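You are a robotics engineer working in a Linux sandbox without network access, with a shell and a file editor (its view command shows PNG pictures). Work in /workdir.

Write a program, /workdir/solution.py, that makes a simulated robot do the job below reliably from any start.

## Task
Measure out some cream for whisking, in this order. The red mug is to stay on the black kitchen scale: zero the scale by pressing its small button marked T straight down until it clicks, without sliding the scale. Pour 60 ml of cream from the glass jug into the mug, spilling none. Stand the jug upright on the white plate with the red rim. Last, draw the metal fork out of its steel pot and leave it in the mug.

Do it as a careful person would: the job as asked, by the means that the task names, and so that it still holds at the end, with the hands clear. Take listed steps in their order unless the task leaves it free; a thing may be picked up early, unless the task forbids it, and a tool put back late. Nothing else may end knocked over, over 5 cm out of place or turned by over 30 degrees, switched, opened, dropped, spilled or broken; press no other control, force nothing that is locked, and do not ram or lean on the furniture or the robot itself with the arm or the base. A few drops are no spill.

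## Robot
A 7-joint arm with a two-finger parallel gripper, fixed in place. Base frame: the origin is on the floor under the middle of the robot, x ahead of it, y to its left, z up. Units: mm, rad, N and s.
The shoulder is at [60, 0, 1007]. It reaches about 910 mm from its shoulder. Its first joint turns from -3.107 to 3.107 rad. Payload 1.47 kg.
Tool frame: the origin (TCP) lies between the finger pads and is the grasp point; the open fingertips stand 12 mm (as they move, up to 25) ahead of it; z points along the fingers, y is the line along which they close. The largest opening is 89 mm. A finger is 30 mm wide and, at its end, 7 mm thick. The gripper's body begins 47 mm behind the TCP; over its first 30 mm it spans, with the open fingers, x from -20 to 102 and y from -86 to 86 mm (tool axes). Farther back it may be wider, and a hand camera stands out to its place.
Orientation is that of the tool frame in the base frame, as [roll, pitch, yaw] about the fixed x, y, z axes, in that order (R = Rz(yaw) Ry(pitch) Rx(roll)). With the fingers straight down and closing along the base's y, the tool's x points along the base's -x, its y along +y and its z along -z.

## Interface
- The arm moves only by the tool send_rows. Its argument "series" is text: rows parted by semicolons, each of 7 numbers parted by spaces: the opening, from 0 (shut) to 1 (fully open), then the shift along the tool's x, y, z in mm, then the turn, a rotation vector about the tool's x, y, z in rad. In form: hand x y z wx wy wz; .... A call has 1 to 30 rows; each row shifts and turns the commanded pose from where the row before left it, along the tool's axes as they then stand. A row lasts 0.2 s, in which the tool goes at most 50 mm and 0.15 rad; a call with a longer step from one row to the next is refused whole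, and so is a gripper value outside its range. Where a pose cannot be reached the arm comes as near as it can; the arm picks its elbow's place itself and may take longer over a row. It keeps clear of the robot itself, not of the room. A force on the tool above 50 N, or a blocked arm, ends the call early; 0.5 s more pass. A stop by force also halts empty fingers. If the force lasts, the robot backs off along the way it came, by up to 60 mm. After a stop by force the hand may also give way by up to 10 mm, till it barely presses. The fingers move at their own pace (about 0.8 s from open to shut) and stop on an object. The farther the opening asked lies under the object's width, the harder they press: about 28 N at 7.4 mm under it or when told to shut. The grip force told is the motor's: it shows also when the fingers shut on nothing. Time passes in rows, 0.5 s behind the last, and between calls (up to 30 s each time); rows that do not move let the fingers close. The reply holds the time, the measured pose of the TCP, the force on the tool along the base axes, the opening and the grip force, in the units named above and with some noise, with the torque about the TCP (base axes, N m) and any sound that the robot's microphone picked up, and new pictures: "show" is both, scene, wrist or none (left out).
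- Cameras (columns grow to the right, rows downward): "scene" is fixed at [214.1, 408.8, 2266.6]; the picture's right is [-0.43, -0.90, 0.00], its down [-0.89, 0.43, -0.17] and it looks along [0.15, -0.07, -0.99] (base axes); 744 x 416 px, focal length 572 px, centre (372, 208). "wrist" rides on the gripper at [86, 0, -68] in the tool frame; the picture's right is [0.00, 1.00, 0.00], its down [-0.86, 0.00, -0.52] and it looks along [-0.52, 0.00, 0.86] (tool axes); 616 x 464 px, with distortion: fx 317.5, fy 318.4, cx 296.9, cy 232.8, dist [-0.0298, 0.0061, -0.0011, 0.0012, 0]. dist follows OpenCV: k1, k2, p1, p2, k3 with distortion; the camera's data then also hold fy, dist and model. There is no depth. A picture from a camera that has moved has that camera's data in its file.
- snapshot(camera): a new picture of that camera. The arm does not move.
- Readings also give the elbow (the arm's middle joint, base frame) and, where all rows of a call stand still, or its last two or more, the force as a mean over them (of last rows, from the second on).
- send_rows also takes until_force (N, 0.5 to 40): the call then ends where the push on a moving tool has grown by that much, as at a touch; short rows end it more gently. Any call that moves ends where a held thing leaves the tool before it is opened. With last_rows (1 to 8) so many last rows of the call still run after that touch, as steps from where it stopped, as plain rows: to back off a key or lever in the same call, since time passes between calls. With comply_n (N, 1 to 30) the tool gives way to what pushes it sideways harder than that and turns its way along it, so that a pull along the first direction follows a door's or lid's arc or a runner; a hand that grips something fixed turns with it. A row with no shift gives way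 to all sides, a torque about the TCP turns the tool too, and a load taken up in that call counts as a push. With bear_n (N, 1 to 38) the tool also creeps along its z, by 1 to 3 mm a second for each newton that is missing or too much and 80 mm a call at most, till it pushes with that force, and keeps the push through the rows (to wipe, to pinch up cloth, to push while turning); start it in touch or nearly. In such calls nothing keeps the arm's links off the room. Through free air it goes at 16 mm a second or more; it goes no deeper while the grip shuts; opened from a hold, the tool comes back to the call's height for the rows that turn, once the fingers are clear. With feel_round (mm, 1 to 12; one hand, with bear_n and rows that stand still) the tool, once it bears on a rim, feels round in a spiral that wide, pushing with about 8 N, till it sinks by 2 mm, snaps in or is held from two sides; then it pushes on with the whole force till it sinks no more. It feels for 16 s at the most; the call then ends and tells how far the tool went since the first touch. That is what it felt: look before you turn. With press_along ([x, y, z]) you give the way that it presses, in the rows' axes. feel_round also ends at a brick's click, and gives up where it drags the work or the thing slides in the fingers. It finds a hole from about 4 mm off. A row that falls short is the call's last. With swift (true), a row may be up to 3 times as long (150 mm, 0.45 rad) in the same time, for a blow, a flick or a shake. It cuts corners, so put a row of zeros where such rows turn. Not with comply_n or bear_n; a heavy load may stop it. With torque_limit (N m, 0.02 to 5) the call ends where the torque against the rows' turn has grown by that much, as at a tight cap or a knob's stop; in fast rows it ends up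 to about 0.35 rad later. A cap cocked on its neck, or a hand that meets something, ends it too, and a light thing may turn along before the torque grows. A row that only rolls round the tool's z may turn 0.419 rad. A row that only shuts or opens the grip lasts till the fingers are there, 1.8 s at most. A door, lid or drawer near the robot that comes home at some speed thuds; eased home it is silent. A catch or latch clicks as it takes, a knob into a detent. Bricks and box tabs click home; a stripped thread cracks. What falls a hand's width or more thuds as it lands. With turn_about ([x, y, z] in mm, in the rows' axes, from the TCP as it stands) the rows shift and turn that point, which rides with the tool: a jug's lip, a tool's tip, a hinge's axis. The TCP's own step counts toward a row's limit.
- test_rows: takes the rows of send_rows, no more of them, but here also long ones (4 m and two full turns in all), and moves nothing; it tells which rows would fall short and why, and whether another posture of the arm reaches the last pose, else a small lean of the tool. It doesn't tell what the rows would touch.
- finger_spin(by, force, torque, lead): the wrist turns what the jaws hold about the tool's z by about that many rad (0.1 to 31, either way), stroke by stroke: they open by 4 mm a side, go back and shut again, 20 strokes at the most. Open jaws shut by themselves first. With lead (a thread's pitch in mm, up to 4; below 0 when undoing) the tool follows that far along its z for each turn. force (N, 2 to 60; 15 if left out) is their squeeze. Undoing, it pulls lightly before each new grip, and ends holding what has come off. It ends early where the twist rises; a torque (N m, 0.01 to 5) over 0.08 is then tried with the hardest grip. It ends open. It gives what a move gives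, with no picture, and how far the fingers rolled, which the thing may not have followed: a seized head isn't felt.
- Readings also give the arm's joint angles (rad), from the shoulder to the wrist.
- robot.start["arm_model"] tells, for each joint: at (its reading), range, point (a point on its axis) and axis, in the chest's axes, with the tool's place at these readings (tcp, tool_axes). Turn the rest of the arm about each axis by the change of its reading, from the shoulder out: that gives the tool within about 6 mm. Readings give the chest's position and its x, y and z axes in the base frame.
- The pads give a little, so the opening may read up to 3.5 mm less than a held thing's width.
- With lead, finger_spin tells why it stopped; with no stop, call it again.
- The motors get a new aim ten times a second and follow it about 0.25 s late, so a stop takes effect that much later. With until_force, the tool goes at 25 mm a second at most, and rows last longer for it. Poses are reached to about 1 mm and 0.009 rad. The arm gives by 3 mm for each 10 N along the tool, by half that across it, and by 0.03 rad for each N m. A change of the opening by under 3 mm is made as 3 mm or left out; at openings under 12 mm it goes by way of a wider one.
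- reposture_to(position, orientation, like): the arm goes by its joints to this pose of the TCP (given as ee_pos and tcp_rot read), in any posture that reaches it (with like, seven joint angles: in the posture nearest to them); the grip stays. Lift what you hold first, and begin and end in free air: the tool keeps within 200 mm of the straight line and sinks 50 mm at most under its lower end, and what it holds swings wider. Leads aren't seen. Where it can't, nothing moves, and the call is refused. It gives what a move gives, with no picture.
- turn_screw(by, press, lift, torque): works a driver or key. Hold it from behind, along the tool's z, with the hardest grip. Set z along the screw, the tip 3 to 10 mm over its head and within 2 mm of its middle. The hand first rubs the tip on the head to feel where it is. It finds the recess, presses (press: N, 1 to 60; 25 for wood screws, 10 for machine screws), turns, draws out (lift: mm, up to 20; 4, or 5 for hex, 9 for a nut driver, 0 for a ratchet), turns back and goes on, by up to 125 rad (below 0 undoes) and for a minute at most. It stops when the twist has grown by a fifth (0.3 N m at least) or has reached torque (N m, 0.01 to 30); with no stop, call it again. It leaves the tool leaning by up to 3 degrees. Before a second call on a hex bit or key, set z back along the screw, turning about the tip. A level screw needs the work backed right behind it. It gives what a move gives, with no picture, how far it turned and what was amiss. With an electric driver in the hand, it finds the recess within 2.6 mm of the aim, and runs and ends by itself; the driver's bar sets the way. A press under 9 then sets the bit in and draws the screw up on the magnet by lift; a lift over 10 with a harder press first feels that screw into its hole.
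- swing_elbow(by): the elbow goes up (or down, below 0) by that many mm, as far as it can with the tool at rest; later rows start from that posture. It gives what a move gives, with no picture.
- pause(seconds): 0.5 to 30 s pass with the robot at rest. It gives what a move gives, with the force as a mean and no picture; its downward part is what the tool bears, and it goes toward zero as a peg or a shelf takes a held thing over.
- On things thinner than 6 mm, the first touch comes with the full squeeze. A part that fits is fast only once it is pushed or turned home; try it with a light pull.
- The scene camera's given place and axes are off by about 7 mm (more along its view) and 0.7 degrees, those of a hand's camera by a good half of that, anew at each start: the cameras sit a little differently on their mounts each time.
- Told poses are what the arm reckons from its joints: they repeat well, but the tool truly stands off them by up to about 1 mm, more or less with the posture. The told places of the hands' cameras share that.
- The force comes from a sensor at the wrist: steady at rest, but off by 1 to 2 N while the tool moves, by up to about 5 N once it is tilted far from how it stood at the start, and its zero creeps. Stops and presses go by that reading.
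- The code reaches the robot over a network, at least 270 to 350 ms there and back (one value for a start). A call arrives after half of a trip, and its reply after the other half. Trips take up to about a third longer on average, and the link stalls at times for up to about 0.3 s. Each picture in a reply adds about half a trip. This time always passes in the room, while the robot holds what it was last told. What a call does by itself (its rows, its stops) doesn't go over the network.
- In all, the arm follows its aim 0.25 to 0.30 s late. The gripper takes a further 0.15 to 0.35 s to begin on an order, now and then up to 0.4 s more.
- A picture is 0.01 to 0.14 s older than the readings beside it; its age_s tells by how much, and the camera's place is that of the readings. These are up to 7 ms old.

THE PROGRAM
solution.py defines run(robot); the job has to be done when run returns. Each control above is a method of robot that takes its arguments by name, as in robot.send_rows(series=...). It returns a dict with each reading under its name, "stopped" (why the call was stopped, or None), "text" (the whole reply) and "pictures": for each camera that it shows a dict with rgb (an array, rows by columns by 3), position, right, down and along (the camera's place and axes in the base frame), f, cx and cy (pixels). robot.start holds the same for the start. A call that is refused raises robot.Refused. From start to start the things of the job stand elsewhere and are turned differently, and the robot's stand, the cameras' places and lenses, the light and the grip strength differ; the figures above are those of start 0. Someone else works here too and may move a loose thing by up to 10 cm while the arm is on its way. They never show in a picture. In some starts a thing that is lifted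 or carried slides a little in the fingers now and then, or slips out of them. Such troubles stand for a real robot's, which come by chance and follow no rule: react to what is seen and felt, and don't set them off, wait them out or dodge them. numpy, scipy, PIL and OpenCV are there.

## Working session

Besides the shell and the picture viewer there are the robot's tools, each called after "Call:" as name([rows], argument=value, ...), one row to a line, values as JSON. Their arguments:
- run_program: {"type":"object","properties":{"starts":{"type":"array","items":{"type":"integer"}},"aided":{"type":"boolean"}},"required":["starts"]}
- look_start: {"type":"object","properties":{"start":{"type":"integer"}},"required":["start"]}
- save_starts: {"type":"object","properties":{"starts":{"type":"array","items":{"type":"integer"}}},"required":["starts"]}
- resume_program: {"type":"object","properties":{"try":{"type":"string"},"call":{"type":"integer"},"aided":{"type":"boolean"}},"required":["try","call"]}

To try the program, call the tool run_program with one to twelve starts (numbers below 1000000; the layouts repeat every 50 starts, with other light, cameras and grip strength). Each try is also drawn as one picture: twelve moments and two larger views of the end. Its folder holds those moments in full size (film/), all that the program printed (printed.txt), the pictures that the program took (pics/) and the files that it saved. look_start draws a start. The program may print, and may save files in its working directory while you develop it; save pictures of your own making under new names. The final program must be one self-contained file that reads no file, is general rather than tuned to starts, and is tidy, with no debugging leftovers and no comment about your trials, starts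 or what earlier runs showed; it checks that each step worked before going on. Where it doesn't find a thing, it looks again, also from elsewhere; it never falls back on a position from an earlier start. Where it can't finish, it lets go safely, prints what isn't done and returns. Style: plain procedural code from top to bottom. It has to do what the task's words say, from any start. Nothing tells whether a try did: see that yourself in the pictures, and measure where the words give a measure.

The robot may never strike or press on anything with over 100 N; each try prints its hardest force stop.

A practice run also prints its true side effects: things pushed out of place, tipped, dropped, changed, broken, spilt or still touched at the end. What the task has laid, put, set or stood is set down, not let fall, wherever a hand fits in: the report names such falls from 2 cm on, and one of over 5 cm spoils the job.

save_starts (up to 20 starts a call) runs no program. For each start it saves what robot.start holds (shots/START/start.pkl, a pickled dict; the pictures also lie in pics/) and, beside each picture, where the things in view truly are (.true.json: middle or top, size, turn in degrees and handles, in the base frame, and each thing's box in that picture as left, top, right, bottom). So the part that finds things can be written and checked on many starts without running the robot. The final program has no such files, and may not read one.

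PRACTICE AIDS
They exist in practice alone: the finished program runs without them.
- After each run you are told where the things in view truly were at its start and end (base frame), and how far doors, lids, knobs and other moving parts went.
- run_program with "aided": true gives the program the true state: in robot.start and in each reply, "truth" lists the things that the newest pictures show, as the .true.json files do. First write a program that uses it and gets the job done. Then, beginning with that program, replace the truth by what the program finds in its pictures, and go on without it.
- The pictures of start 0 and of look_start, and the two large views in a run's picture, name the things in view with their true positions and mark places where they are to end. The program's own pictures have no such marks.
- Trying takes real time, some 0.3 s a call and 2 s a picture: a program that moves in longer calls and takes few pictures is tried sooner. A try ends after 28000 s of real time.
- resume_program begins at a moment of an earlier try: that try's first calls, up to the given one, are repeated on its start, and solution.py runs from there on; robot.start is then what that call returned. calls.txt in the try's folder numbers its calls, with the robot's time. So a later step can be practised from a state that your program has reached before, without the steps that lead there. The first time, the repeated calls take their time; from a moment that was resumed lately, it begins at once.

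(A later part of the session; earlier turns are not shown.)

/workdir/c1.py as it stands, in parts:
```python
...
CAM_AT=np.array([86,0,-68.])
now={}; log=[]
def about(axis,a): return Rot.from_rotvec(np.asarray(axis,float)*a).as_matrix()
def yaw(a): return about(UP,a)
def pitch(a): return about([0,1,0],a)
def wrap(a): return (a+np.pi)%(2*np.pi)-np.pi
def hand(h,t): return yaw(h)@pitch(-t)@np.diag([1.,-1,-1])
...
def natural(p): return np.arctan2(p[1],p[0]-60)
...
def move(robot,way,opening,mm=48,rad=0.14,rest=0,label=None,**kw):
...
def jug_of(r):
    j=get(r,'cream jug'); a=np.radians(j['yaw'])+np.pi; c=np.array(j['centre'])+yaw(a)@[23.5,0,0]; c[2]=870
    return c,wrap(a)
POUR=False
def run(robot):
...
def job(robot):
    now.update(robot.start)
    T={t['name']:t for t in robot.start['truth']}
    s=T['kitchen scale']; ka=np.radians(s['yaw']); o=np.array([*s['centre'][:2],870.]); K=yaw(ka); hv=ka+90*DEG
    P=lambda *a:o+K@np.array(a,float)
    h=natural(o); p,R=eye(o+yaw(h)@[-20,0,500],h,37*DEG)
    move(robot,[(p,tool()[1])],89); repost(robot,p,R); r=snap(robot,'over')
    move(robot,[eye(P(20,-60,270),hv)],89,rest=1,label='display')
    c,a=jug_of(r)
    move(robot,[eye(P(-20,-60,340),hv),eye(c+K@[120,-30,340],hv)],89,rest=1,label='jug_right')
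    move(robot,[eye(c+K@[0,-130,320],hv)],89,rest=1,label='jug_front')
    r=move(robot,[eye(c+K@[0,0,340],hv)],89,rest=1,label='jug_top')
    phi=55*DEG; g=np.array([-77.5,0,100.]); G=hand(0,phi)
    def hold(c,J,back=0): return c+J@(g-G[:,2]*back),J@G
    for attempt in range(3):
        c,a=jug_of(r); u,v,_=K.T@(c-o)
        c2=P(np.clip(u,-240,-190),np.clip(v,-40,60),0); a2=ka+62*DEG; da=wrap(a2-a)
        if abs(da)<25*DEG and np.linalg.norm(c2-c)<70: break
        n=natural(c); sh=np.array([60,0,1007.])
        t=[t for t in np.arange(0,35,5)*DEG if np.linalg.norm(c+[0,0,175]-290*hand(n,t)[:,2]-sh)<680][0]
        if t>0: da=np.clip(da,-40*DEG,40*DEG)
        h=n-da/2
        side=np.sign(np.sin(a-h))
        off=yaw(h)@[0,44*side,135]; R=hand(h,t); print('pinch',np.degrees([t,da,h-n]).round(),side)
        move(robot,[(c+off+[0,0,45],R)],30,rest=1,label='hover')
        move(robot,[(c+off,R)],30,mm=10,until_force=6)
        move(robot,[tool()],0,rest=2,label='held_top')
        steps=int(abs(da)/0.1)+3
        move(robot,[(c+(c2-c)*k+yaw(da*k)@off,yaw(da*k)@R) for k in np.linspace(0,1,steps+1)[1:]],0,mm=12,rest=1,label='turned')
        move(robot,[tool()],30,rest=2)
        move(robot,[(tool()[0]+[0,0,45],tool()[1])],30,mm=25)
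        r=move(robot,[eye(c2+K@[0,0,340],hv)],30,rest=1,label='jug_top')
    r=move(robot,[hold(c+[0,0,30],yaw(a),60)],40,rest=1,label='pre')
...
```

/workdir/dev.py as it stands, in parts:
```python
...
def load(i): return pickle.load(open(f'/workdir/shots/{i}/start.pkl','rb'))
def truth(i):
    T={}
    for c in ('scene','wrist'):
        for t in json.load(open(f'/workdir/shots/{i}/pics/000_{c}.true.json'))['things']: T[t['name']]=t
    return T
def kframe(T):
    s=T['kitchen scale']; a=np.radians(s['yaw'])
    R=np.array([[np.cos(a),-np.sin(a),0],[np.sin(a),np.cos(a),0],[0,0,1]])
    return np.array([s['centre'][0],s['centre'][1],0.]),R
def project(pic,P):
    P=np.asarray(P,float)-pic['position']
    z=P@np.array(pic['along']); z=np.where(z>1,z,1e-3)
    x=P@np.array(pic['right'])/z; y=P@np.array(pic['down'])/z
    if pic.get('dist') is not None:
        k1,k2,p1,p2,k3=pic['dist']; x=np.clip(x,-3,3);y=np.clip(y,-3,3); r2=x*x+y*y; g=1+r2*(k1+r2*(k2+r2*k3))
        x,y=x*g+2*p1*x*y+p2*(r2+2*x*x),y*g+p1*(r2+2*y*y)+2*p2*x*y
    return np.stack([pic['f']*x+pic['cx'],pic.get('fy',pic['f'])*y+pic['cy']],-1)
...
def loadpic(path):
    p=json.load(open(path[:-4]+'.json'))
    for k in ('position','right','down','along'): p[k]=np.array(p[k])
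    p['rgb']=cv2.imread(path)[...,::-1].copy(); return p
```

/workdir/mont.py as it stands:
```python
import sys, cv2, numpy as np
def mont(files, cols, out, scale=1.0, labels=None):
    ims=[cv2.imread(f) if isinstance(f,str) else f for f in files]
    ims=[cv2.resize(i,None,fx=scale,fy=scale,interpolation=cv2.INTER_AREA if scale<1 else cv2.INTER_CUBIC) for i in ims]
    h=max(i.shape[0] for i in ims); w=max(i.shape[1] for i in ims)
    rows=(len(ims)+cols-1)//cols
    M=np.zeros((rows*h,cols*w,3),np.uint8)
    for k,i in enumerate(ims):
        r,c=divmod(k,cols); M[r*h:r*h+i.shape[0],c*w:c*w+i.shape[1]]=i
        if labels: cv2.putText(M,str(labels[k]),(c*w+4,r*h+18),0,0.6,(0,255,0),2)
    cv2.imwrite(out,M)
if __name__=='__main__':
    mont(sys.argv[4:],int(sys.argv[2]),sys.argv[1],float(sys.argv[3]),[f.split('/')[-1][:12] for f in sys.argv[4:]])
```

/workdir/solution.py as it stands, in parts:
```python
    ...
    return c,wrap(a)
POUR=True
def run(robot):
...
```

```bash
cd /workdir; sed -n 6,14p runs/011_start28/printed.txt | cut -c1-230; python3 - <<'E'
s=open('c1.py').read()
i=s.index("        c2=P(np.clip(u,-240"); j=s.index("        move(robot,[(c+off+[0,0,45],R)]")
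new='''        c2=P(np.clip(u,-205,205),-35,0); a2=ka+62*DEG; da=wrap(a2-a)
        if abs(da)<25*DEG and -90<v<100: break
        da,off,R=plan_pinch(c,c2,a,da)
'''
s=s[:i]+new+s[j:]
s=s.replace("POUR=False",'''def reachable(p,R): return np.linalg.norm(p-290*R[:,2]-[60,0,1007])<690
def plan_pinch(c,c2,a,want):
    n=natural(c)
    for t in np.arange(0,35,5)*DEG:
        for da in (want,want/2,want/4):
            for h in n-da/2+np.array([0,20,-20,40,-40,60,-60])*DEG:
                for side in (1,-1):
                    off=yaw(h)@[0,45*side,135]; R=hand(h,t)
                    if np.cos(h+side*np.pi/2-a)>-0.5 and all(reachable(c+(c2-c)*k+yaw(da*k)@off+[0,0,45],yaw(da*k)@R) for k in (0,.25,.5,.75,1)):
                        print('pinch',np.degrees([t,da,want,h-n]).round(),side); return da,off,R
POUR=False''')
open('c1.py','w').write(s)
open('solution.py','w').write(s.replace('POUR=False','POUR=True'))
import importlib,c1,numpy as np
from dev import *
for i in range(40):
    T=truth(i); o,K=kframe(T); o[2]=870
    c,a=c1.jug_of(dict(truth=list(T.values()))); ka=np.radians(T['kitchen scale']['yaw'])
    for k in range(4):
        u,v,_=K.T@(c-o); c2=o+K@[np.clip(u,-205,205),-35,0]; da=c1.wrap(ka+62*c1.DEG-a)
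        if abs(da)<25*c1.DEG and -90<v<100: break
        print(i,end=' '); da,_,_=c1.plan_pinch(c,c2,a,da); c=c2; a+=da
E
```

```text
jug_top t=15.2 e 0.4 0.002 F [1.4, -1.9, 1.0] [0.21, 0.25, 0.13] w 88.8 0.0 q [ 0.6  0.1  0.6  1.7 -0.4  0.9  0.6]  [([362.0, 610.0, 935.0], 50.0, 0)]
pinch [ 15.  40. -20.] -1.0
hover t=17.1 e 0.5 0.003 F [1.0, -0.4, 0.3] [0.05, 0.17, 0.02] w 30.0 0.1 q [ 0.6  0.4  0.6  1.4 -0.4  1.2  0.5]  [([362.0, 610.0, 935.0], 50.0, 0)]
None t=20.0 e 0.5 0.004 F [1.1, -0.9, 1.1] [0.12, 0.18, 0.03] w 30.0 0.1 q [ 0.6  0.4  0.6  1.5 -0.4  1.   0.5]  
held_top t=22.1 e 1.4 0.004 F [-1.3, -0.7, 0.7] [0.31, 0.32, 0.17] w 7.6 27.9 q [ 0.6  0.4  0.6  1.5 -0.4  1.   0.5]  [([365.0, 611.0, 935.0], 45.0, 1)]
turned t=25.2 e 1.7 0.012 F [3.1, 1.5, 2.0] [0.56, 0.39, -0.2] w 7.6 27.5 q [ 0.5  0.5  0.7  1.5 -0.3  1.  -0.2]  [([327.0, 597.0, 935.0], 84.0, 1)]
None t=27.5 e 1.6 0.017 F [0.8, -1.2, 0.3] [0.16, 0.12, 0.01] w 30.0 0.0 q [ 0.5  0.5  0.7  1.5 -0.3  1.  -0.2]  
None t=28.8 e 0.7 0.000 F [1.1, -1.4, 0.3] [0.19, 0.16, 0.03] w 30.0 0.1 q [ 0.5  0.5  0.8  1.4 -0.3  1.2 -0.3]  
jug_top t=31.1 e 0.7 0.011 F [1.7, -1.9, 0.7] [0.22, 0.28, 0.15] w 30.0 0.1 q [ 0.5  0.   0.7  1.8 -0.3  0.8  0.6]  [([328.0, 596.0, 935.0], 84.0, 0)]
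0 pinch [   0. -126. -126.   63.] 1
1 pinch [   0. -169. -169.   84.] 1
2 pinch [  0.  52.  52. -26.] -1
3 pinch [  0. -84. -84.  42.] 1
4 pinch [  0. 122. 122. -61.] -1
5 pinch [   5. -148. -148.   54.] 1
6 pinch [  0. 139. 139. -70.] -1
8 pinch [   0. -110. -110.   55.] 1
9 pinch [  0. -60. -60.  30.] 1
10 pinch [  0.  44.  44. -22.] -1
11 pinch [  0. -87. -87.  43.] 1
12 pinch [   0. -143. -143.   71.] 1
13 pinch [  0. 148. 148. -74.] -1
14 pinch [  0. -33. -33.  16.] 1
15 pinch [  0.  48.  48. -24.] -1
16 pinch [  0. 149. 149. -74.] -1
17 pinch [   0. -165. -165.   82.] 1
19 pinch [  0. 133. 133. -67.] -1
20 pinch [  0. -77. -77.  38.] 1
21 pinch [   0. -166. -166.   83.] 1
23 pinch [  0.  66.  66. -33.] -1
24 pinch [  0. -81. -81.  40.] 1
25 pinch [ 20. -32. -32.  -4.] 1
26 pinch [  0. 139. 139. -70.] -1
27 pinch [  0.  94.  94. -47.] -1
28 pinch [ 10. 147. 147. -74.] -1
29 pinch [   0. -157. -157.   78.] 1
30 pinch [  0. 178. 178. -89.] 1
31 pinch [   0. -105. -105.   52.] 1
32 pinch [  0.  28.  28. -14.] -1
33 pinch [  0. -79. -79.  39.] 1
36 pinch [  0.  49.  49. -25.] -1
37 pinch [  0. 125. 125. -63.] -1
38 pinch [   0. -109. -109.   54.] 1
```

Call:
run_program(starts=[28], aided=true)

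```text
start 28: the program ran to its end; ended at 138 s after 68 calls; force stops 0; side effects: none; picture: runs/012_start28/film.png
truly, at the start (base frame, mm): kitchen scale tare button middle [409.0, 275.0, 889.0], slid to -0.0 (shut 0.0, open 2.0); cream jug middle [362.0, 610.0, 935.0], turned 50.0 degrees; mug middle [458.0, 401.0, 934.0], turned 45.0 degrees; dessert plate middle [517.0, 135.0, 882.0], turned 41.0 degrees; fork middle [551.0, 613.0, 964.0], turned -101.0 degrees; kitchen scale middle [431.0, 375.0, 879.0], turned -45.0 degrees
truly, at the end (base frame, mm): kitchen scale tare button middle [409.0, 275.0, 889.0], slid to -0.0 (shut 0.0, open 2.0); cream jug middle [498.0, 148.0, 943.0], turned 141.0 degrees; mug middle [458.0, 401.0, 934.0], turned 45.0 degrees; dessert plate middle [517.0, 135.0, 882.0], turned 41.0 degrees; fork middle [551.0, 613.0, 964.0], turned -101.0 degrees; kitchen scale middle [431.0, 375.0, 879.0], turned -45.0 degrees; wooden spoon middle [633.0, 513.0, 1028.0], turned -16.0 degrees; wooden spatula middle [638.0, 553.0, 1029.0], turned 65.0 degrees; utensil pot middle [552.0, 622.0, 945.0], turned -45.0 degrees; utensil pot middle [622.0, 523.0, 955.0], turned -45.0 degrees; copper saucepan middle [580.0, 721.0, 1422.0], turned -135.0 degrees
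truly, parts that move: kitchen scale tare button slides from 0 (shut) to 2 (open) mm: -0 at the start, -0 to -0 on the way, -0 at the end
1.6, -4.1] [-0.02, 0.12, 0.01] w 11.5 27.5 q [ 0.8 -0.2 -0.1  2.   0.5  1.2  0.5]  [([345.0, 398.0, 1035.0], -137.0, 68)]
pour69.0 t=98.0 e 0.8 0.004 F [1.3, -1.8, -4.3] [0.02, 0.13, 0.02] w 11.5 28.3 q [ 0.8 -0.2 -0.1  2.   0.5  1.2  0.5]  [([345.0, 398.0, 1037.0], -136.0, 68)]
pour69.5 t=99.3 e 0.9 0.002 F [1.5, -1.8, -4.0] [0.02, 0.14, 0.02] w 11.5 27.8 q [ 0.8 -0.2 -0.1  2.   0.5  1.2  0.5]  [([346.0, 398.0, 1037.0], -136.0, 69)]
after t=104.2 e 0.9 0.009 F [1.4, -1.5, -3.2] [0.06, 0.53, 0.15] w 11.5 27.8 q [ 0.7 -0.6  0.6  2.5 -0.2  0.6  1.2]  [([282.0, 412.0, 991.0], -163.0, 20)]
None t=106.5 e 0.5 0.008 F [1.4, -1.8, -3.5] [0.09, 0.47, 0.14] w 11.5 27.5 q [ 0.7 -0.6  0.5  2.3 -0.2  0.8  1.1]  
plate0 t=110.9 e 0.5 0.003 F [-1.0, 1.1, -4.8] [0.02, 0.02, -0.02] w 11.5 27.7 q [ 0.3 -0.4  0.5  2.  -0.4  1.3  1.4]  [([455.0, 181.0, 1089.0], 142.0, 20)]
plate1 t=113.9 e 0.6 0.002 F [-1.0, 1.0, -4.6] [0.05, 0.03, -0.01] w 11.5 27.6 q [ 0.2 -0.3  0.4  2.2 -0.6  1.   1.5]  [([519.0, 132.0, 999.0], 142.0, 20)]
plate2 t=116.1 e 1.0 0.003 F [-1.0, 0.9, -4.7] [0.15, 0.15, -0.02] w 11.5 27.6 q [ 0.1 -0.2  0.6  2.4 -1.   1.   2. ]  [([498.0, 148.0, 958.0], 142.0, 1)]
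STOPPED stopped in row 10: the force on the tool changed by as much as was asked; the commanded po
plate3 t=119.3 e 6.2 0.005 F [-1.5, 1.3, -3.1] [0.18, 0.05, 0.03] w 11.5 27.2 q [ 0.1 -0.2  0.7  2.4 -1.   1.   2.1]  [([498.0, 149.0, 943.0], 142.0, 1)]
None t=121.8 e 0.5 0.003 F [-1.2, 0.7, -0.5] [-0.06, -0.15, 0.01] w 39.9 0.1 q [ 0.1 -0.2  0.7  2.4 -1.   1.   2.1]  
plate4 t=124.0 e 0.8 0.004 F [-1.3, 1.0, -0.5] [-0.07, -0.16, -0.02] w 39.9 0.1 q [ 0.2 -0.3  0.7  2.3 -0.8  1.2  1.9]  [([498.0, 148.0, 943.0], 141.0, 0)]
None t=126.2 e 1.1 0.005 F [-0.9, 1.0, -1.0] [-0.11, -0.17, -0.04] w 88.4 0.1 q [ 0.2 -0.4  0.6  2.1 -0.7  1.4  1.6]  
reposture t=129.1 [ 0.7 -0.4  0.1  1.8  0.1  1.  -0. ] None
pot_front t=132.0 e 1.2 0.003 F [2.6, -2.5, 1.4] [0.18, 0.39, 0.31] w 42.4 0.1 q [ 0.7  0.3  0.3  1.7 -0.5  0.5  0.5]  [([498.0, 148.0, 943.0], 141.0, 0)]
pot_top t=133.7 e 0.9 0.005 F [1.6, -1.8, 0.8] [0.2, 0.26, 0.14] w 42.4 0.0 q [ 0.7  0.5  0.3  1.1 -0.3  1.   0.3]  [([498.0, 148.0, 943.0], 141.0, 0)]
fork_pre t=136.2 e 1.1 0.002 F [2.0, -2.2, 0.7] [0.24, 0.27, 0.12] w 42.4 0.0 q [ 0.5  0.7  0.6  1.  -0.1  1.2 -0.5]  [([498.0, 148.0, 943.0], 141.0, 0)]
fork_pre2 t=137.8 e 0.6 0.002 F [2.1, -2.2, 0.8] [0.23, 0.29, 0.13] w 42.4 0.1 q [ 0.5  0.7  0.5  1.  -0.1  1.1 -0.5]  [([498.0, 148.0, 943.0], 141.0, 0)]
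```

```bash
cd /workdir; sed -n 7,22p runs/012_start28/printed.txt | cut -c1-200; cat >> dev.py <<'E'
import glob
def runlog(d):
    L=json.load(open(d+'/log.json')); F=sorted(glob.glob(d+'/pics/*_wrist.png'))[1:]
    assert len(L)==len(F),(d,len(L),len(F))
    for l,f in zip(L,F): l['file']=f
    return L
E
python3 - <<'E'
from dev import *
from mont import mont
L=runlog('runs/012_start28'); D={l['label']:l for l in L}
k=['hover','near','pour40','pour57.0','pour62.0','pour68.0']
mont([D[x]['file'] for x in k],3,'tmp/a.png',0.8,k)
E
```

```text
pinch [ 10. 147. 147. -74.] -1
hover t=18.6 e 0.9 0.003 F [0.5, 0.0, 0.0] [0.01, 0.07, -0.01] w 30.0 0.1 q [ 0.8  0.5  0.5  1.2 -0.4  1.5  1.5]  [([362.0, 610.0, 935.0], 50.0, 0)]
None t=21.5 e 0.5 0.002 F [0.5, -0.2, 0.1] [0.03, 0.07, 0.01] w 30.0 0.0 q [ 0.8  0.5  0.5  1.3 -0.4  1.3  1.5]  
held_top t=23.4 e 0.6 0.011 F [-0.1, 0.8, 0.2] [0.42, -0.01, 0.05] w 7.1 28.2 q [ 0.8  0.5  0.5  1.3 -0.4  1.3  1.5]  [([364.0, 608.0, 935.0], 48.0, 0)]
turned t=30.3 e 1.9 0.016 F [1.3, 3.0, 2.9] [0.06, 0.24, -0.11] w 7.1 28.3 q [ 0.4  0.5  1.   1.5 -0.2  1.3 -1.1]  [([237.0, 493.0, 935.0], -165.0, 1)]
None t=33.1 e 0.2 0.004 F [0.6, -0.2, -0.5] [0.04, 0.1, 0.0] w 30.0 0.0 q [ 0.4  0.5  1.   1.5 -0.2  1.3 -1.1]  
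None t=34.4 e 1.6 0.003 F [0.8, -0.3, -0.3] [0.04, 0.11, 0.0] w 30.0 0.1 q [ 0.4  0.5  1.   1.4 -0.2  1.4 -1.1]  
jug_top t=38.3 e 0.9 0.007 F [1.7, -1.8, 1.1] [0.17, 0.3, 0.13] w 30.0 0.1 q [ 0.2 -0.5  0.9  2.1  0.3  0.8  0.2]  [([238.0, 494.0, 935.0], -165.0, 0)]
pre t=41.7 e 1.1 0.001 F [1.6, -2.1, 1.3] [0.18, 0.3, 0.21] w 39.9 0.0 q [ 0.6 -0.2  1.1  2.2 -0.9  1.1  1.9]  [([238.0, 494.0, 935.0], -165.0, 0)]
pre2 t=43.6 e 0.9 0.001 F [1.8, -1.7, 1.2] [0.15, 0.3, 0.16] w 39.9 0.0 q [ 0.6 -0.1  1.2  2.2 -1.   1.1  2. ]  [([238.0, 494.0, 935.0], -165.0, 0)]
at t=45.7 e 0.5 0.002 F [1.5, -2.1, 1.0] [0.19, 0.26, 0.21] w 39.9 0.1 q [ 0.5  0.   1.1  2.2 -1.2  1.1  2.1]  [([238.0, 494.0, 935.0], -165.0, 0)]
held t=48.2 e 1.4 0.002 F [1.1, -2.3, 1.5] [0.25, 0.24, 0.22] w 11.5 27.7 q [ 0.5  0.   1.1  2.2 -1.2  1.1  2.1]  [([238.0, 494.0, 935.0], -165.0, 0)]
lifted t=50.7 e 0.6 0.010 F [0.9, -1.0, -5.1] [0.05, 0.45, 0.04] w 11.5 27.8 q [ 0.5 -0.1  0.9  2.  -0.6  1.   1.5]  [([264.0, 501.0, 983.0], -165.0, 20)]
near t=52.8 e 0.5 0.008 F [1.8, -1.9, -4.7] [0.05, 0.59, 0.17] w 11.5 28.0 q [ 0.7 -0.6  0.6  2.5 -0.3  0.6  1.2]  [([283.0, 413.0, 992.0], -162.0, 19)]
pour40 t=55.8 e 0.6 0.008 F [1.4, -1.8, -5.9] [0.09, 0.35, 0.1] w 11.5 28.0 q [ 0.8 -0.4  0.2  2.3  0.1  0.8  0.8]  [([335.0, 401.0, 1011.0], -156.0, 40)]
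pour46.0 t=57.6 e 0.9 0.007 F [1.9, -1.5, -5.5] [0.01, 0.38, 0.1] w 11.5 28.1 q [ 0.8 -0.4  0.1  2.3  0.2  0.8  0.7]  [([338.0, 400.0, 1018.0], -154.0, 46)]
```

View /workdir/tmp/a.png

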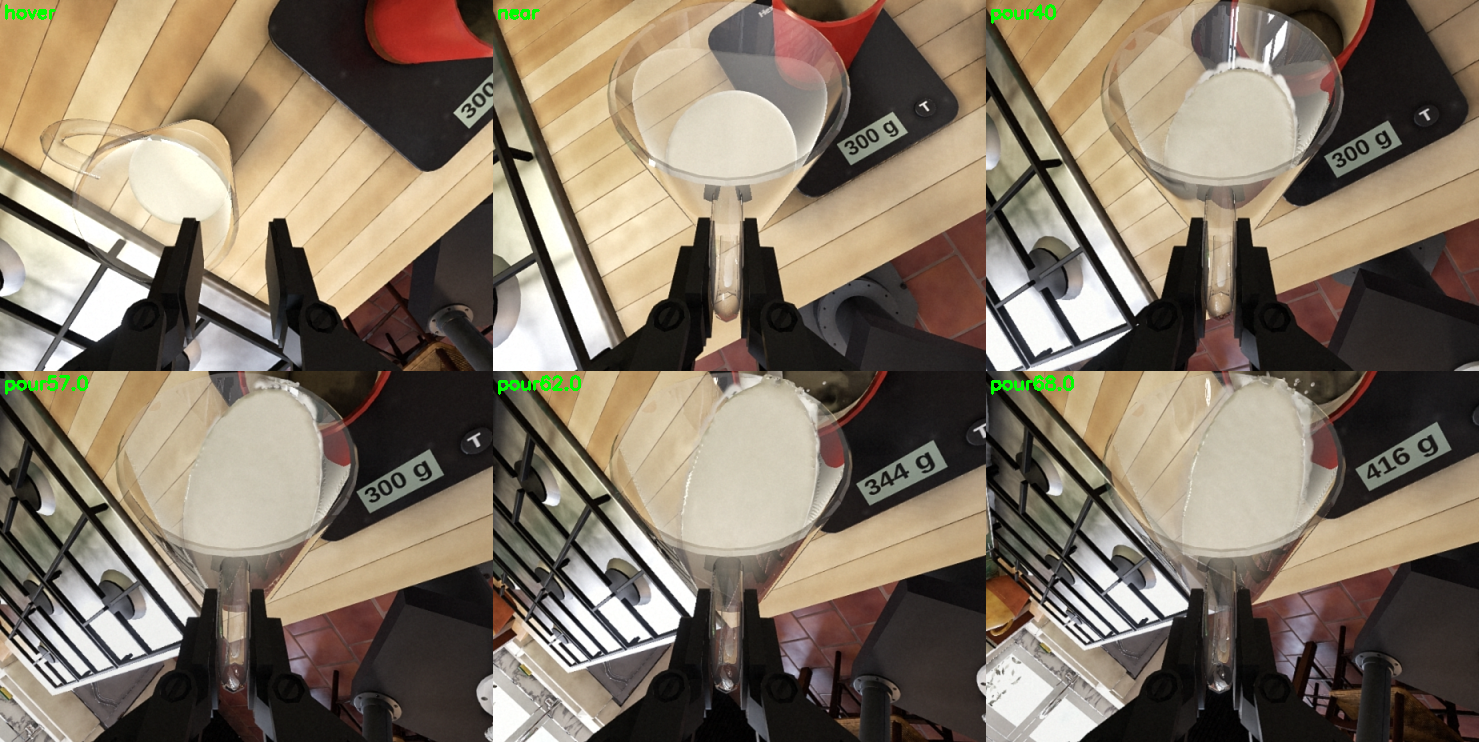

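```bash
cd /workdir; python3 - <<'E'
s=open('c1.py').read()
s=s.replace("now={}; log=[]","now={}; log=[]\nimport builtins\ndef print(*a):\n    with open('dbg.txt','a') as f: builtins.print(*a,file=f)")
open('c1.py','w').write(s); open('solution.py','w').write(s)
E
```

```text
(no output)
```

Call:
run_program(starts=[54,55,63,65,74,75,53,66], aided=true)

```text
start 54: the program ran to its end; ended at 59 s after 23 calls; force stops 0; side effects: none; picture: runs/013_start54/film.png
truly, at the start (base frame, mm): kitchen scale tare button middle [409.0, 275.0, 889.0], slid to -0.0 (shut 0.0, open 2.0); cream jug middle [282.0, 603.0, 935.0], turned 75.0 degrees; mug middle [458.0, 401.0, 934.0], turned 45.0 degrees; dessert plate middle [603.0, 166.0, 882.0], turned 167.0 degrees; fork middle [551.0, 613.0, 964.0], turned -101.0 degrees; kitchen scale middle [431.0, 375.0, 879.0], turned -45.0 degrees
truly, at the end (base frame, mm): kitchen scale tare button middle [409.0, 275.0, 889.0], slid to -0.0 (shut 0.0, open 2.0); cream jug middle [239.0, 494.0, 935.0], turned -165.0 degrees; mug middle [458.0, 401.0, 934.0], turned 45.0 degrees; dessert plate middle [603.0, 166.0, 882.0], turned 167.0 degrees; fork middle [551.0, 613.0, 964.0], turned -101.0 degrees; kitchen scale middle [431.0, 375.0, 879.0], turned -45.0 degrees; wooden spoon middle [633.0, 513.0, 1028.0], turned -16.0 degrees; wooden spatula middle [638.0, 553.0, 1029.0], turned 65.0 degrees; utensil pot middle [552.0, 622.0, 945.0], turned -45.0 degrees; utensil pot middle [622.0, 523.0, 955.0], turned -45.0 degrees; copper saucepan middle [580.0, 721.0, 1422.0], turned -135.0 degrees
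truly, parts that move: kitchen scale tare button slides from 0 (shut) to 2 (open) mm: -0 at the start, -0 to -0 on the way, -0 at the end

start 55: the program ran to its end; ended at 60 s after 23 calls; force stops 0; side effects: none; picture: runs/013_start55/film.png
truly, at the start (base frame, mm): kitchen scale tare button middle [339.0, 275.0, 889.0], slid to -0.0 (shut 0.0, open 2.0); cream jug middle [262.0, 625.0, 935.0], turned -15.0 degrees; mug middle [387.0, 401.0, 934.0], turned 45.0 degrees; dessert plate middle [559.0, 184.0, 882.0], turned 161.0 degrees; fork middle [480.0, 613.0, 964.0], turned -101.0 degrees; kitchen scale middle [361.0, 375.0, 879.0], turned -45.0 degrees; wooden spoon middle [562.0, 513.0, 1028.0], turned -16.0 degrees
truly, at the end (base frame, mm): kitchen scale tare button middle [339.0, 275.0, 889.0], slid to -0.0 (shut 0.0, open 2.0); cream jug middle [175.0, 490.0, 935.0], turned -159.0 degrees; mug middle [387.0, 401.0, 934.0], turned 45.0 degrees; dessert plate middle [559.0, 184.0, 882.0], turned 161.0 degrees; fork middle [480.0, 613.0, 964.0], turned -101.0 degrees; kitchen scale middle [361.0, 375.0, 879.0], turned -45.0 degrees; wooden spoon middle [562.0, 513.0, 1028.0], turned -16.0 degrees; wooden spatula middle [567.0, 553.0, 1029.0], turned 65.0 degrees; utensil pot middle [481.0, 622.0, 945.0], turned -45.0 degrees; utensil pot middle [552.0, 523.0, 955.0], turned -45.0 degrees; copper saucepan middle [509.0, 721.0, 1422.0], turned -135.0 degrees
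truly, parts that move: kitchen scale tare button slides from 0 (shut) to 2 (open) mm: -0 at the start, -0 to -0 on the way, -0 at the end

start 63: the program ran to its end; ended at 13 s after 6 calls; force stops 0; side effects: none; picture: runs/013_start63/film.png
truly, at the start (base frame, mm): kitchen scale tare button middle [374.0, 240.0, 889.0], slid to -0.0 (shut 0.0, open 2.0); cream jug middle [155.0, 387.0, 935.0], turned 49.0 degrees; mug middle [422.0, 365.0, 934.0], turned 45.0 degrees; dessert plate middle [586.0, 175.0, 882.0], turned 43.0 degrees; fork middle [516.0, 578.0, 964.0], turned -101.0 degrees; kitchen scale middle [396.0, 339.0, 879.0], turned -45.0 degrees
truly, at the end (base frame, mm): kitchen scale tare button middle [374.0, 240.0, 889.0], slid to -0.0 (shut 0.0, open 2.0); cream jug middle [155.0, 387.0, 935.0], turned 49.0 degrees; mug middle [422.0, 365.0, 934.0], turned 45.0 degrees; dessert plate middle [586.0, 175.0, 882.0], turned 43.0 degrees; fork middle [516.0, 578.0, 964.0], turned -101.0 degrees; kitchen scale middle [396.0, 339.0, 879.0], turned -45.0 degrees; dishwasher power button middle [213.0, 269.0, 746.0], slid to -0.0 (shut 0.0, open 2.0); dishwasher program dial middle [249.0, 220.0, 752.0], turned to 0.0 degrees (shut 0.0, open 240.0); front right burner knob middle [-36.0, 506.0, 786.0], turned to 0.0 degrees (shut 0.0, open 170.0)
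truly, parts that move: kitchen scale tare button slides from 0 (shut) to 2 (open) mm: -0 at the start, -0 to -0 on the way, -0 at the end; dishwasher program dial turns from 0 (shut) to 240 (open) degrees: 0 at the start, 0 to 0 on the way, 0 at the end; dishwasher power button slides from 0 (shut) to 2 (open) mm: -0 at the start, -0 to -0 on the way, -0 at the end; front right burner knob turns from 0 (shut) to 170 (open) degrees: 0 at the start, 0 to 0 on the way, 0 at the end

start 65: the program ran to its end; ended at 49 s after 23 calls; force stops 0; side effects: none; picture: runs/013_start65/film.png
truly, at the start (base frame, mm): kitchen scale tare button middle [384.0, -45.0, 889.0], slid to -0.0 (shut 0.0, open 2.0); cream jug middle [377.0, 213.0, 935.0], turned 104.0 degrees; mug middle [507.0, 10.0, 934.0], turned 0.0 degrees; dessert plate middle [597.0, -255.0, 882.0], turned 165.0 degrees; fork middle [723.0, 94.0, 964.0], turned -146.0 degrees; kitchen scale middle [470.0, 10.0, 879.0], turned -90.0 degrees; wooden spoon middle [710.0, -34.0, 1028.0], turned -61.0 degrees
truly, at the end (base frame, mm): cream jug middle [416.0, 196.0, 935.0], turned 155.0 degrees; mug middle [507.0, 10.0, 934.0], turned 0.0 degrees; dessert plate middle [597.0, -255.0, 882.0], turned 165.0 degrees; fork middle [723.0, 94.0, 964.0], turned -146.0 degrees; kitchen scale middle [470.0, 10.0, 879.0], turned -90.0 degrees; wooden spoon middle [710.0, -34.0, 1028.0], turned -61.0 degrees; wooden spatula middle [742.0, -10.0, 1029.0], turned 20.0 degrees; utensil pot middle [730.0, 100.0, 945.0], turned -90.0 degrees; utensil pot middle [710.0, -20.0, 955.0], turned -90.0 degrees
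truly, parts that move: kitchen scale tare button slides from 0 (shut) to 2 (open) mm: -0 at the start, -0 to -0 on the way, -0 at the end; dishwasher program dial turns from 0 (shut) to 240 (open) degrees: 0 at the start, 0 to 0 on the way, 0 at the end; front right burner knob turns from 0 (shut) to 170 (open) degrees: 0 at the start, 0 to 0 on the way, 0 at the end

start 74: the program ran to its end; ended at 53 s after 23 calls; force stops 0; side effects: none; picture: runs/013_start74/film.png
truly, at the start (base frame, mm): kitchen scale tare button middle [384.0, -45.0, 889.0], slid to -0.0 (shut 0.0, open 2.0); cream jug middle [577.0, 198.0, 935.0], turned -127.0 degrees; mug middle [507.0, 10.0, 934.0], turned 0.0 degrees; dessert plate middle [585.0, -268.0, 882.0], turned 22.0 degrees; fork middle [723.0, 94.0, 964.0], turned -146.0 degrees; kitchen scale middle [470.0, 10.0, 879.0], turned -90.0 degrees; wooden spoon middle [710.0, -34.0, 1028.0], turned -61.0 degrees
truly, at the end (base frame, mm): kitchen scale tare button middle [384.0, -45.0, 889.0], slid to -0.0 (shut 0.0, open 2.0); cream jug middle [420.0, 226.0, 935.0], turned 156.0 degrees; mug middle [507.0, 10.0, 934.0], turned 0.0 degrees; dessert plate middle [585.0, -268.0, 882.0], turned 22.0 degrees; fork middle [723.0, 94.0, 964.0], turned -146.0 degrees; kitchen scale middle [470.0, 10.0, 879.0], turned -90.0 degrees; wooden spoon middle [710.0, -34.0, 1028.0], turned -61.0 degrees; wooden spatula middle [742.0, -10.0, 1029.0], turned 20.0 degrees; utensil pot middle [730.0, 100.0, 945.0], turned -90.0 degrees; utensil pot middle [710.0, -20.0, 955.0], turned -90.0 degrees; copper saucepan middle [820.0, 150.0, 1422.0], turned -180.0 degrees
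truly, parts that move: kitchen scale tare button slides from 0 (shut) to 2 (open) mm: -0 at the start, -0 to -0 on the way, -0 at the end

start 75: the program ran to its end; ended at 49 s after 23 calls; force stops 0; side effects: none; picture: runs/013_start75/film.png
truly, at the start (base frame, mm): kitchen scale tare button middle [409.0, 275.0, 889.0], slid to -0.0 (shut 0.0, open 2.0); cream jug middle [308.0, 629.0, 935.0], turned -131.0 degrees; mug middle [458.0, 401.0, 934.0], turned 45.0 degrees; dessert plate middle [694.0, 302.0, 882.0], turned 62.0 degrees; fork middle [551.0, 613.0, 964.0], turned -101.0 degrees; kitchen scale middle [431.0, 375.0, 879.0], turned -45.0 degrees; wooden spoon middle [633.0, 513.0, 1028.0], turned -16.0 degrees; dishwasher program dial middle [284.0, 256.0, 752.0], turned to 0.0 degrees (shut 0.0, open 240.0)
truly, at the end (base frame, mm): cream jug middle [247.0, 492.0, 935.0], turned -152.0 degrees; mug middle [458.0, 401.0, 934.0], turned 45.0 degrees; dessert plate middle [694.0, 302.0, 882.0], turned 62.0 degrees; fork middle [551.0, 613.0, 964.0], turned -101.0 degrees; kitchen scale middle [431.0, 375.0, 879.0], turned -45.0 degrees; wooden spoon middle [633.0, 513.0, 1028.0], turned -16.0 degrees; wooden spatula middle [638.0, 553.0, 1029.0], turned 65.0 degrees; utensil pot middle [552.0, 622.0, 945.0], turned -45.0 degrees; utensil pot middle [622.0, 523.0, 955.0], turned -45.0 degrees; copper saucepan middle [580.0, 721.0, 1422.0], turned -135.0 degrees
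truly, parts that move: kitchen scale tare button slides from 0 (shut) to 2 (open) mm: -0 at the start, -0 to -0 on the way, -0 at the end; dishwasher program dial turns from 0 (shut) to 240 (open) degrees: 0 at the start, 0 to 0 on the way, 0 at the end

start 53: the program ran to its end; ended at 55 s after 23 calls; force stops 0; side effects: none; picture: runs/013_start53/film.png
truly, at the start (base frame, mm): kitchen scale tare button middle [374.0, 169.0, 889.0], slid to -0.0 (shut 0.0, open 2.0); cream jug middle [323.0, 505.0, 935.0], turned -79.0 degrees; mug middle [422.0, 295.0, 934.0], turned 45.0 degrees; dessert plate middle [506.0, 56.0, 882.0], turned 58.0 degrees; fork middle [516.0, 508.0, 964.0], turned -101.0 degrees; kitchen scale middle [396.0, 269.0, 879.0], turned -45.0 degrees
truly, at the end (base frame, mm): kitchen scale tare button middle [374.0, 169.0, 889.0], slid to -0.0 (shut 0.0, open 2.0); cream jug middle [205.0, 387.0, 935.0], turned -162.0 degrees; mug middle [422.0, 295.0, 934.0], turned 45.0 degrees; dessert plate middle [506.0, 56.0, 882.0], turned 58.0 degrees; fork middle [516.0, 508.0, 964.0], turned -101.0 degrees; kitchen scale middle [396.0, 269.0, 879.0], turned -45.0 degrees; wooden spoon middle [597.0, 407.0, 1028.0], turned -16.0 degrees; wooden spatula middle [603.0, 447.0, 1029.0], turned 65.0 degrees; utensil pot middle [516.0, 516.0, 945.0], turned -45.0 degrees; utensil pot middle [587.0, 417.0, 955.0], turned -45.0 degrees; copper saucepan middle [544.0, 615.0, 1422.0], turned -135.0 degrees
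truly, parts that move: kitchen scale tare button slides from 0 (shut) to 2 (open) mm: -0 at the start, -0 to -0 on the way, -0 at the end

start 66: the program ran to its end; ended at 56 s after 23 calls; force stops 0; side effects: none; picture: runs/013_start66/film.png
truly, at the start (base frame, mm): kitchen scale tare button middle [339.0, 204.0, 889.0], slid to -0.0 (shut 0.0, open 2.0); cream jug middle [195.0, 357.0, 935.0], turned 48.0 degrees; mug middle [387.0, 330.0, 934.0], turned 45.0 degrees; dessert plate middle [511.0, 67.0, 882.0], turned 24.0 degrees; fork middle [480.0, 543.0, 964.0], turned -101.0 degrees; kitchen scale middle [361.0, 304.0, 879.0], turned -45.0 degrees
truly, at the end (base frame, mm): kitchen scale tare button middle [339.0, 204.0, 889.0], slid to -0.0 (shut 0.0, open 2.0); cream jug middle [206.0, 380.0, 935.0], turned -159.0 degrees; mug middle [387.0, 330.0, 934.0], turned 45.0 degrees; dessert plate middle [511.0, 67.0, 882.0], turned 24.0 degrees; fork middle [480.0, 543.0, 964.0], turned -101.0 degrees; kitchen scale middle [361.0, 304.0, 879.0], turned -45.0 degrees; wooden spoon middle [562.0, 442.0, 1028.0], turned -16.0 degrees; wooden spatula middle [567.0, 482.0, 1029.0], turned 65.0 degrees; utensil pot middle [481.0, 551.0, 945.0], turned -45.0 degrees; utensil pot middle [552.0, 452.0, 955.0], turned -45.0 degrees; copper saucepan middle [509.0, 650.0, 1422.0], turned -135.0 degrees
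truly, parts that move: kitchen scale tare button slides from 0 (shut) to 2 (open) mm: -0 at the start, -0 to -0 on the way, -0 at the end; dishwasher program dial turns from 0 (shut) to 240 (open) degrees: 0 at the start, 0 to 0 on the way, 0 at the end; front right burner knob turns from 0 (shut) to 170 (open) degrees: 0 at the start, 0 to 0 on the way, 0 at the end
```

```bash
cd /workdir; cut -c1-210 runs/013_start63/dbg.txt | tail -16; for s in 54 55 65 74 75 53 66; do grep -E "^(turned|pre2|fork_pre2|STOP)" runs/013_start$s/dbg.txt | cut -c1-150; done
```

```text
display t=8.5 e 0.9 0.003 F [-0.3, 0.3, 0.2] [-0.05, -0.03, -0.04] w 88.8 0.0 q [ 0.7 -0.7 -0.   2.7  0.   0.7 -0.1]  [([155.0, 387.0, 935.0], 49.0, 0)]
jug_right t=11.0 e 1.3 0.003 F [0.2, 0.2, 0.4] [-0.04, 0.04, 0.0] w 88.8 0.1 q [ 0.9 -1.2  0.2  2.6  0.1  1.2  0.2]  [([155.0, 387.0, 935.0], 49.0, 0)]
SHORT time_s: 12.9
ee_pos: [59.1, 246.5, 1092.9]
tcp_rot: [3.138, -0.543, 0.785]
force: [0.0, 0.1, 0.3]
wrist_torque: [-0.03, 0.02, -0.02]
gripper_width: 88.8
gripper_force: 0.1
joint angles: [0.974, -1.363, 0.503, 2.599, 0.278, 1.351, 0.443]
elbow: [-117.0, -214.9, 1111.9]
out of reach, approached as far as the arm can: row 4 (row 4: the arm would meet the robot's body; short by 39.0 mm and 0.0 rad)
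joints allow a turn about the tool's z of: [0.0, -4.887]
chest position: [-0.0, 0.1, 1007.1]
chest axes: [[1.0, 0.0, 0.0], [0.0, 1.0, 0.0], [0.0, 0.0, 1.0]]
short
turned t=31.1 e 1.7 0.014 F [-1.7, 2.6, 3.5] [-0.01, 0.38, -0.22] w 6.8 20.8 q [ 0.4  0.6  1.1  1.4 -0.5  1.4 -0.8]  [([238.0, 492.0, 936.0], -164.0, 
pre2 t=44.9 e 0.9 0.005 F [0.1, 0.7, -0.1] [-0.06, -0.01, -0.08] w 40.5 0.1 q [ 0.5 -0.1  1.2  2.2 -1.   1.1  2. ]  [([239.0, 494.0, 935.0], -165.0, 0
fork_pre2 t=58.4 e 1.3 0.003 F [-0.2, 0.2, -2.4] [0.15, -0.07, -0.01] w 42.8 0.0 q [ 0.5  0.7  0.5  1.  -0.1  1.1 -0.5]  [([239.0, 494.0, 935.0], -165
turned t=33.1 e 2.6 0.015 F [2.5, 2.0, 4.6] [-0.13, -0.04, 0.08] w 6.0 27.8 q [ 1.   0.3  0.4  1.5 -0.2  1.3  1.8]  [([174.0, 489.0, 936.0], -161.0, 2
pre2 t=45.1 e 0.6 0.004 F [-0.3, -0.3, 0.7] [0.02, 0.06, 0.02] w 39.9 0.1 q [ 1.3 -0.1  0.6  2.3 -1.   1.1  2.1]  [([175.0, 490.0, 935.0], -159.0, 0)]
fork_pre2 t=59.2 e 0.4 0.007 F [-0.1, -0.4, 0.6] [0.02, 0.01, 0.0] w 42.9 0.0 q [ 0.5  0.5  0.5  1.3 -0.   0.9 -0.5]  [([175.0, 490.0, 935.0], -159.0,
turned t=24.2 e 2.2 0.017 F [-3.1, -2.8, 7.2] [0.22, 0.48, 0.27] w 6.7 28.2 q [ 0.  -0.1  0.4  2.   0.   1.2 -0.6]  [([416.0, 198.0, 936.0], 152.0, 2)
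pre2 t=36.0 e 0.8 0.003 F [0.1, 0.2, 0.3] [0.0, 0.04, -0.02] w 40.0 0.0 q [ 0.2 -0.6  0.9  2.6 -0.6  0.9  1.8]  [([416.0, 196.0, 935.0], 155.0, 0)]
fork_pre2 t=49.0 e 0.6 0.004 F [0.0, 0.4, -0.1] [-0.05, -0.01, -0.02] w 42.5 0.0 q [-0.2  0.2  0.3  1.7  0.3  0.9 -0.7]  [([416.0, 196.0, 935.0], 155.
turned t=27.7 e 2.1 0.014 F [3.6, -1.5, 2.8] [-0.5, -0.1, 0.25] w 6.5 25.7 q [ 0.1 -0.   0.5  2.   0.   1.2  0.9]  [([419.0, 225.0, 936.0], 156.0, 1)]
pre2 t=38.8 e 0.8 0.008 F [-0.3, 0.3, 0.2] [-0.01, -0.01, -0.03] w 39.9 0.1 q [ 0.2 -0.6  1.   2.5 -0.6  1.   1.9]  [([420.0, 226.0, 935.0], 156.0, 0)
fork_pre2 t=52.2 e 1.1 0.007 F [-0.7, -0.4, -0.6] [0.07, -0.11, 0.01] w 42.9 0.0 q [-0.2  0.2  0.3  1.7  0.3  0.9 -0.7]  [([420.0, 226.0, 935.0], 156.
turned t=25.3 e 1.2 0.011 F [2.2, 2.8, 5.3] [-0.03, -0.11, 0.14] w 7.6 27.7 q [ 0.7  0.1  0.6  1.9 -0.4  0.9  1. ]  [([247.0, 491.0, 935.0], -153.0, 1
pre2 t=35.4 e 0.6 0.003 F [-0.6, 0.7, 1.3] [-0.04, 0.11, -0.12] w 40.0 0.1 q [ 0.5 -0.5  1.   2.5 -0.9  0.5  1.7]  [([247.0, 492.0, 935.0], -152.0, 0)
fork_pre2 t=48.5 e 0.2 0.004 F [0.7, 1.0, 0.3] [-0.11, 0.13, 0.05] w 42.8 0.1 q [ 0.5  0.7  0.6  1.  -0.1  1.1 -0.5]  [([247.0, 492.0, 935.0], -152.0,
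turned t=29.4 e 2.1 0.009 F [1.5, 1.9, 3.4] [-0.16, -0.32, 0.17] w 6.8 20.3 q [ 0.7 -0.1  0.5  2.   0.   1.2  0.8]  [([205.0, 385.0, 936.0], -162.0, 2
pre2 t=41.2 e 0.6 0.005 F [-1.6, -0.7, -0.9] [0.11, -0.23, 0.02] w 39.6 0.0 q [ 1.5 -0.4  0.3  2.6 -0.9  1.1  2. ]  [([205.0, 387.0, 935.0], -162.0, 0
fork_pre2 t=54.8 e 0.9 0.007 F [0.1, -0.2, -0.2] [0.04, 0.01, 0.03] w 42.8 0.0 q [ 0.5  0.2  0.2  1.6  0.3  0.9 -0.8]  [([205.0, 387.0, 935.0], -162.0
turned t=28.9 e 1.8 0.024 F [-0.4, -1.5, 6.0] [-0.4, 0.27, -0.11] w 7.0 22.3 q [ 0.7 -0.   0.5  1.9  0.   1.2 -1.4]  [([206.0, 380.0, 935.0], -159.0, 
pre2 t=42.1 e 0.5 0.007 F [-0.7, -1.1, 0.6] [0.1, 0.0, 0.07] w 39.7 0.1 q [ 1.3 -0.6  0.6  2.7 -0.8  1.   1.9]  [([206.0, 380.0, 935.0], -159.0, 0)]
fork_pre2 t=55.3 e 0.4 0.005 F [0.9, -1.1, 0.0] [0.15, 0.08, 0.06] w 42.9 0.1 q [ 0.4  0.2  0.4  1.6  0.2  0.9 -0.7]  [([206.0, 380.0, 935.0], -159.0,
```

```bash
cd /workdir; cat > f2.py <<'E'
from dev import *
from mont import mont
from scipy.spatial.transform import Rotation as Rot
ims=[]
for d in ('013_start54','013_start65','013_start66'):
    L=runlog('runs/'+d); P=[loadpic(l['file']) for l in L if l['width']>85][:5]
    l=L[0]; pic=P[0]; R=Rot.from_euler('xyz',l['tcp_rot']).as_matrix(); p=np.array(l['ee_pos'])
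    print(R.T@(pic['position']-p),R.T@pic['along'],pic['f'],pic['cx'],pic['cy'],l['width'])
    im=np.max([q['rgb'] for q in P],0)[...,::-1].copy()
    im=(255*(im/255.)**0.6).astype(np.uint8)
    im=cv2.resize(im,None,fx=2,fy=2,interpolation=cv2.INTER_CUBIC)
    for s in (1,-1):
        for X in ([15,44.4,12],[-15,44.4,12],[15,51.4,12],[-15,44.4,-25],[15,44.4,-25],[15,51.4,-10]):
            q=project(pic,p+R@(np.array(X)*[1,s,1]))*2+0.5
            cv2.circle(im,tuple(np.round(q).astype(int)),2,(0,0,255),-1)
    ims.append(np.hstack([im[520:900,120:440],im[520:900,780:1100]]))
mont(ims,2,'tmp/a.png',1.0)
E
python3 f2.py
```

```text
[ 8.63597809e+01 -8.29929188e-02 -6.70874158e+01] [-0.51802578  0.00167011  0.85529615] 317.5 296.9 232.8 88.8
[ 8.63667159e+01  5.63939239e-03 -6.72434409e+01] [-0.51731536  0.00165807  0.85582579] 317.5 296.9 232.8 88.8
[ 86.1814865   -0.42127113 -67.20620444] [-5.16115741e-01  5.89172150e-04  8.56501427e-01] 317.5 296.9 232.8 89.0
```

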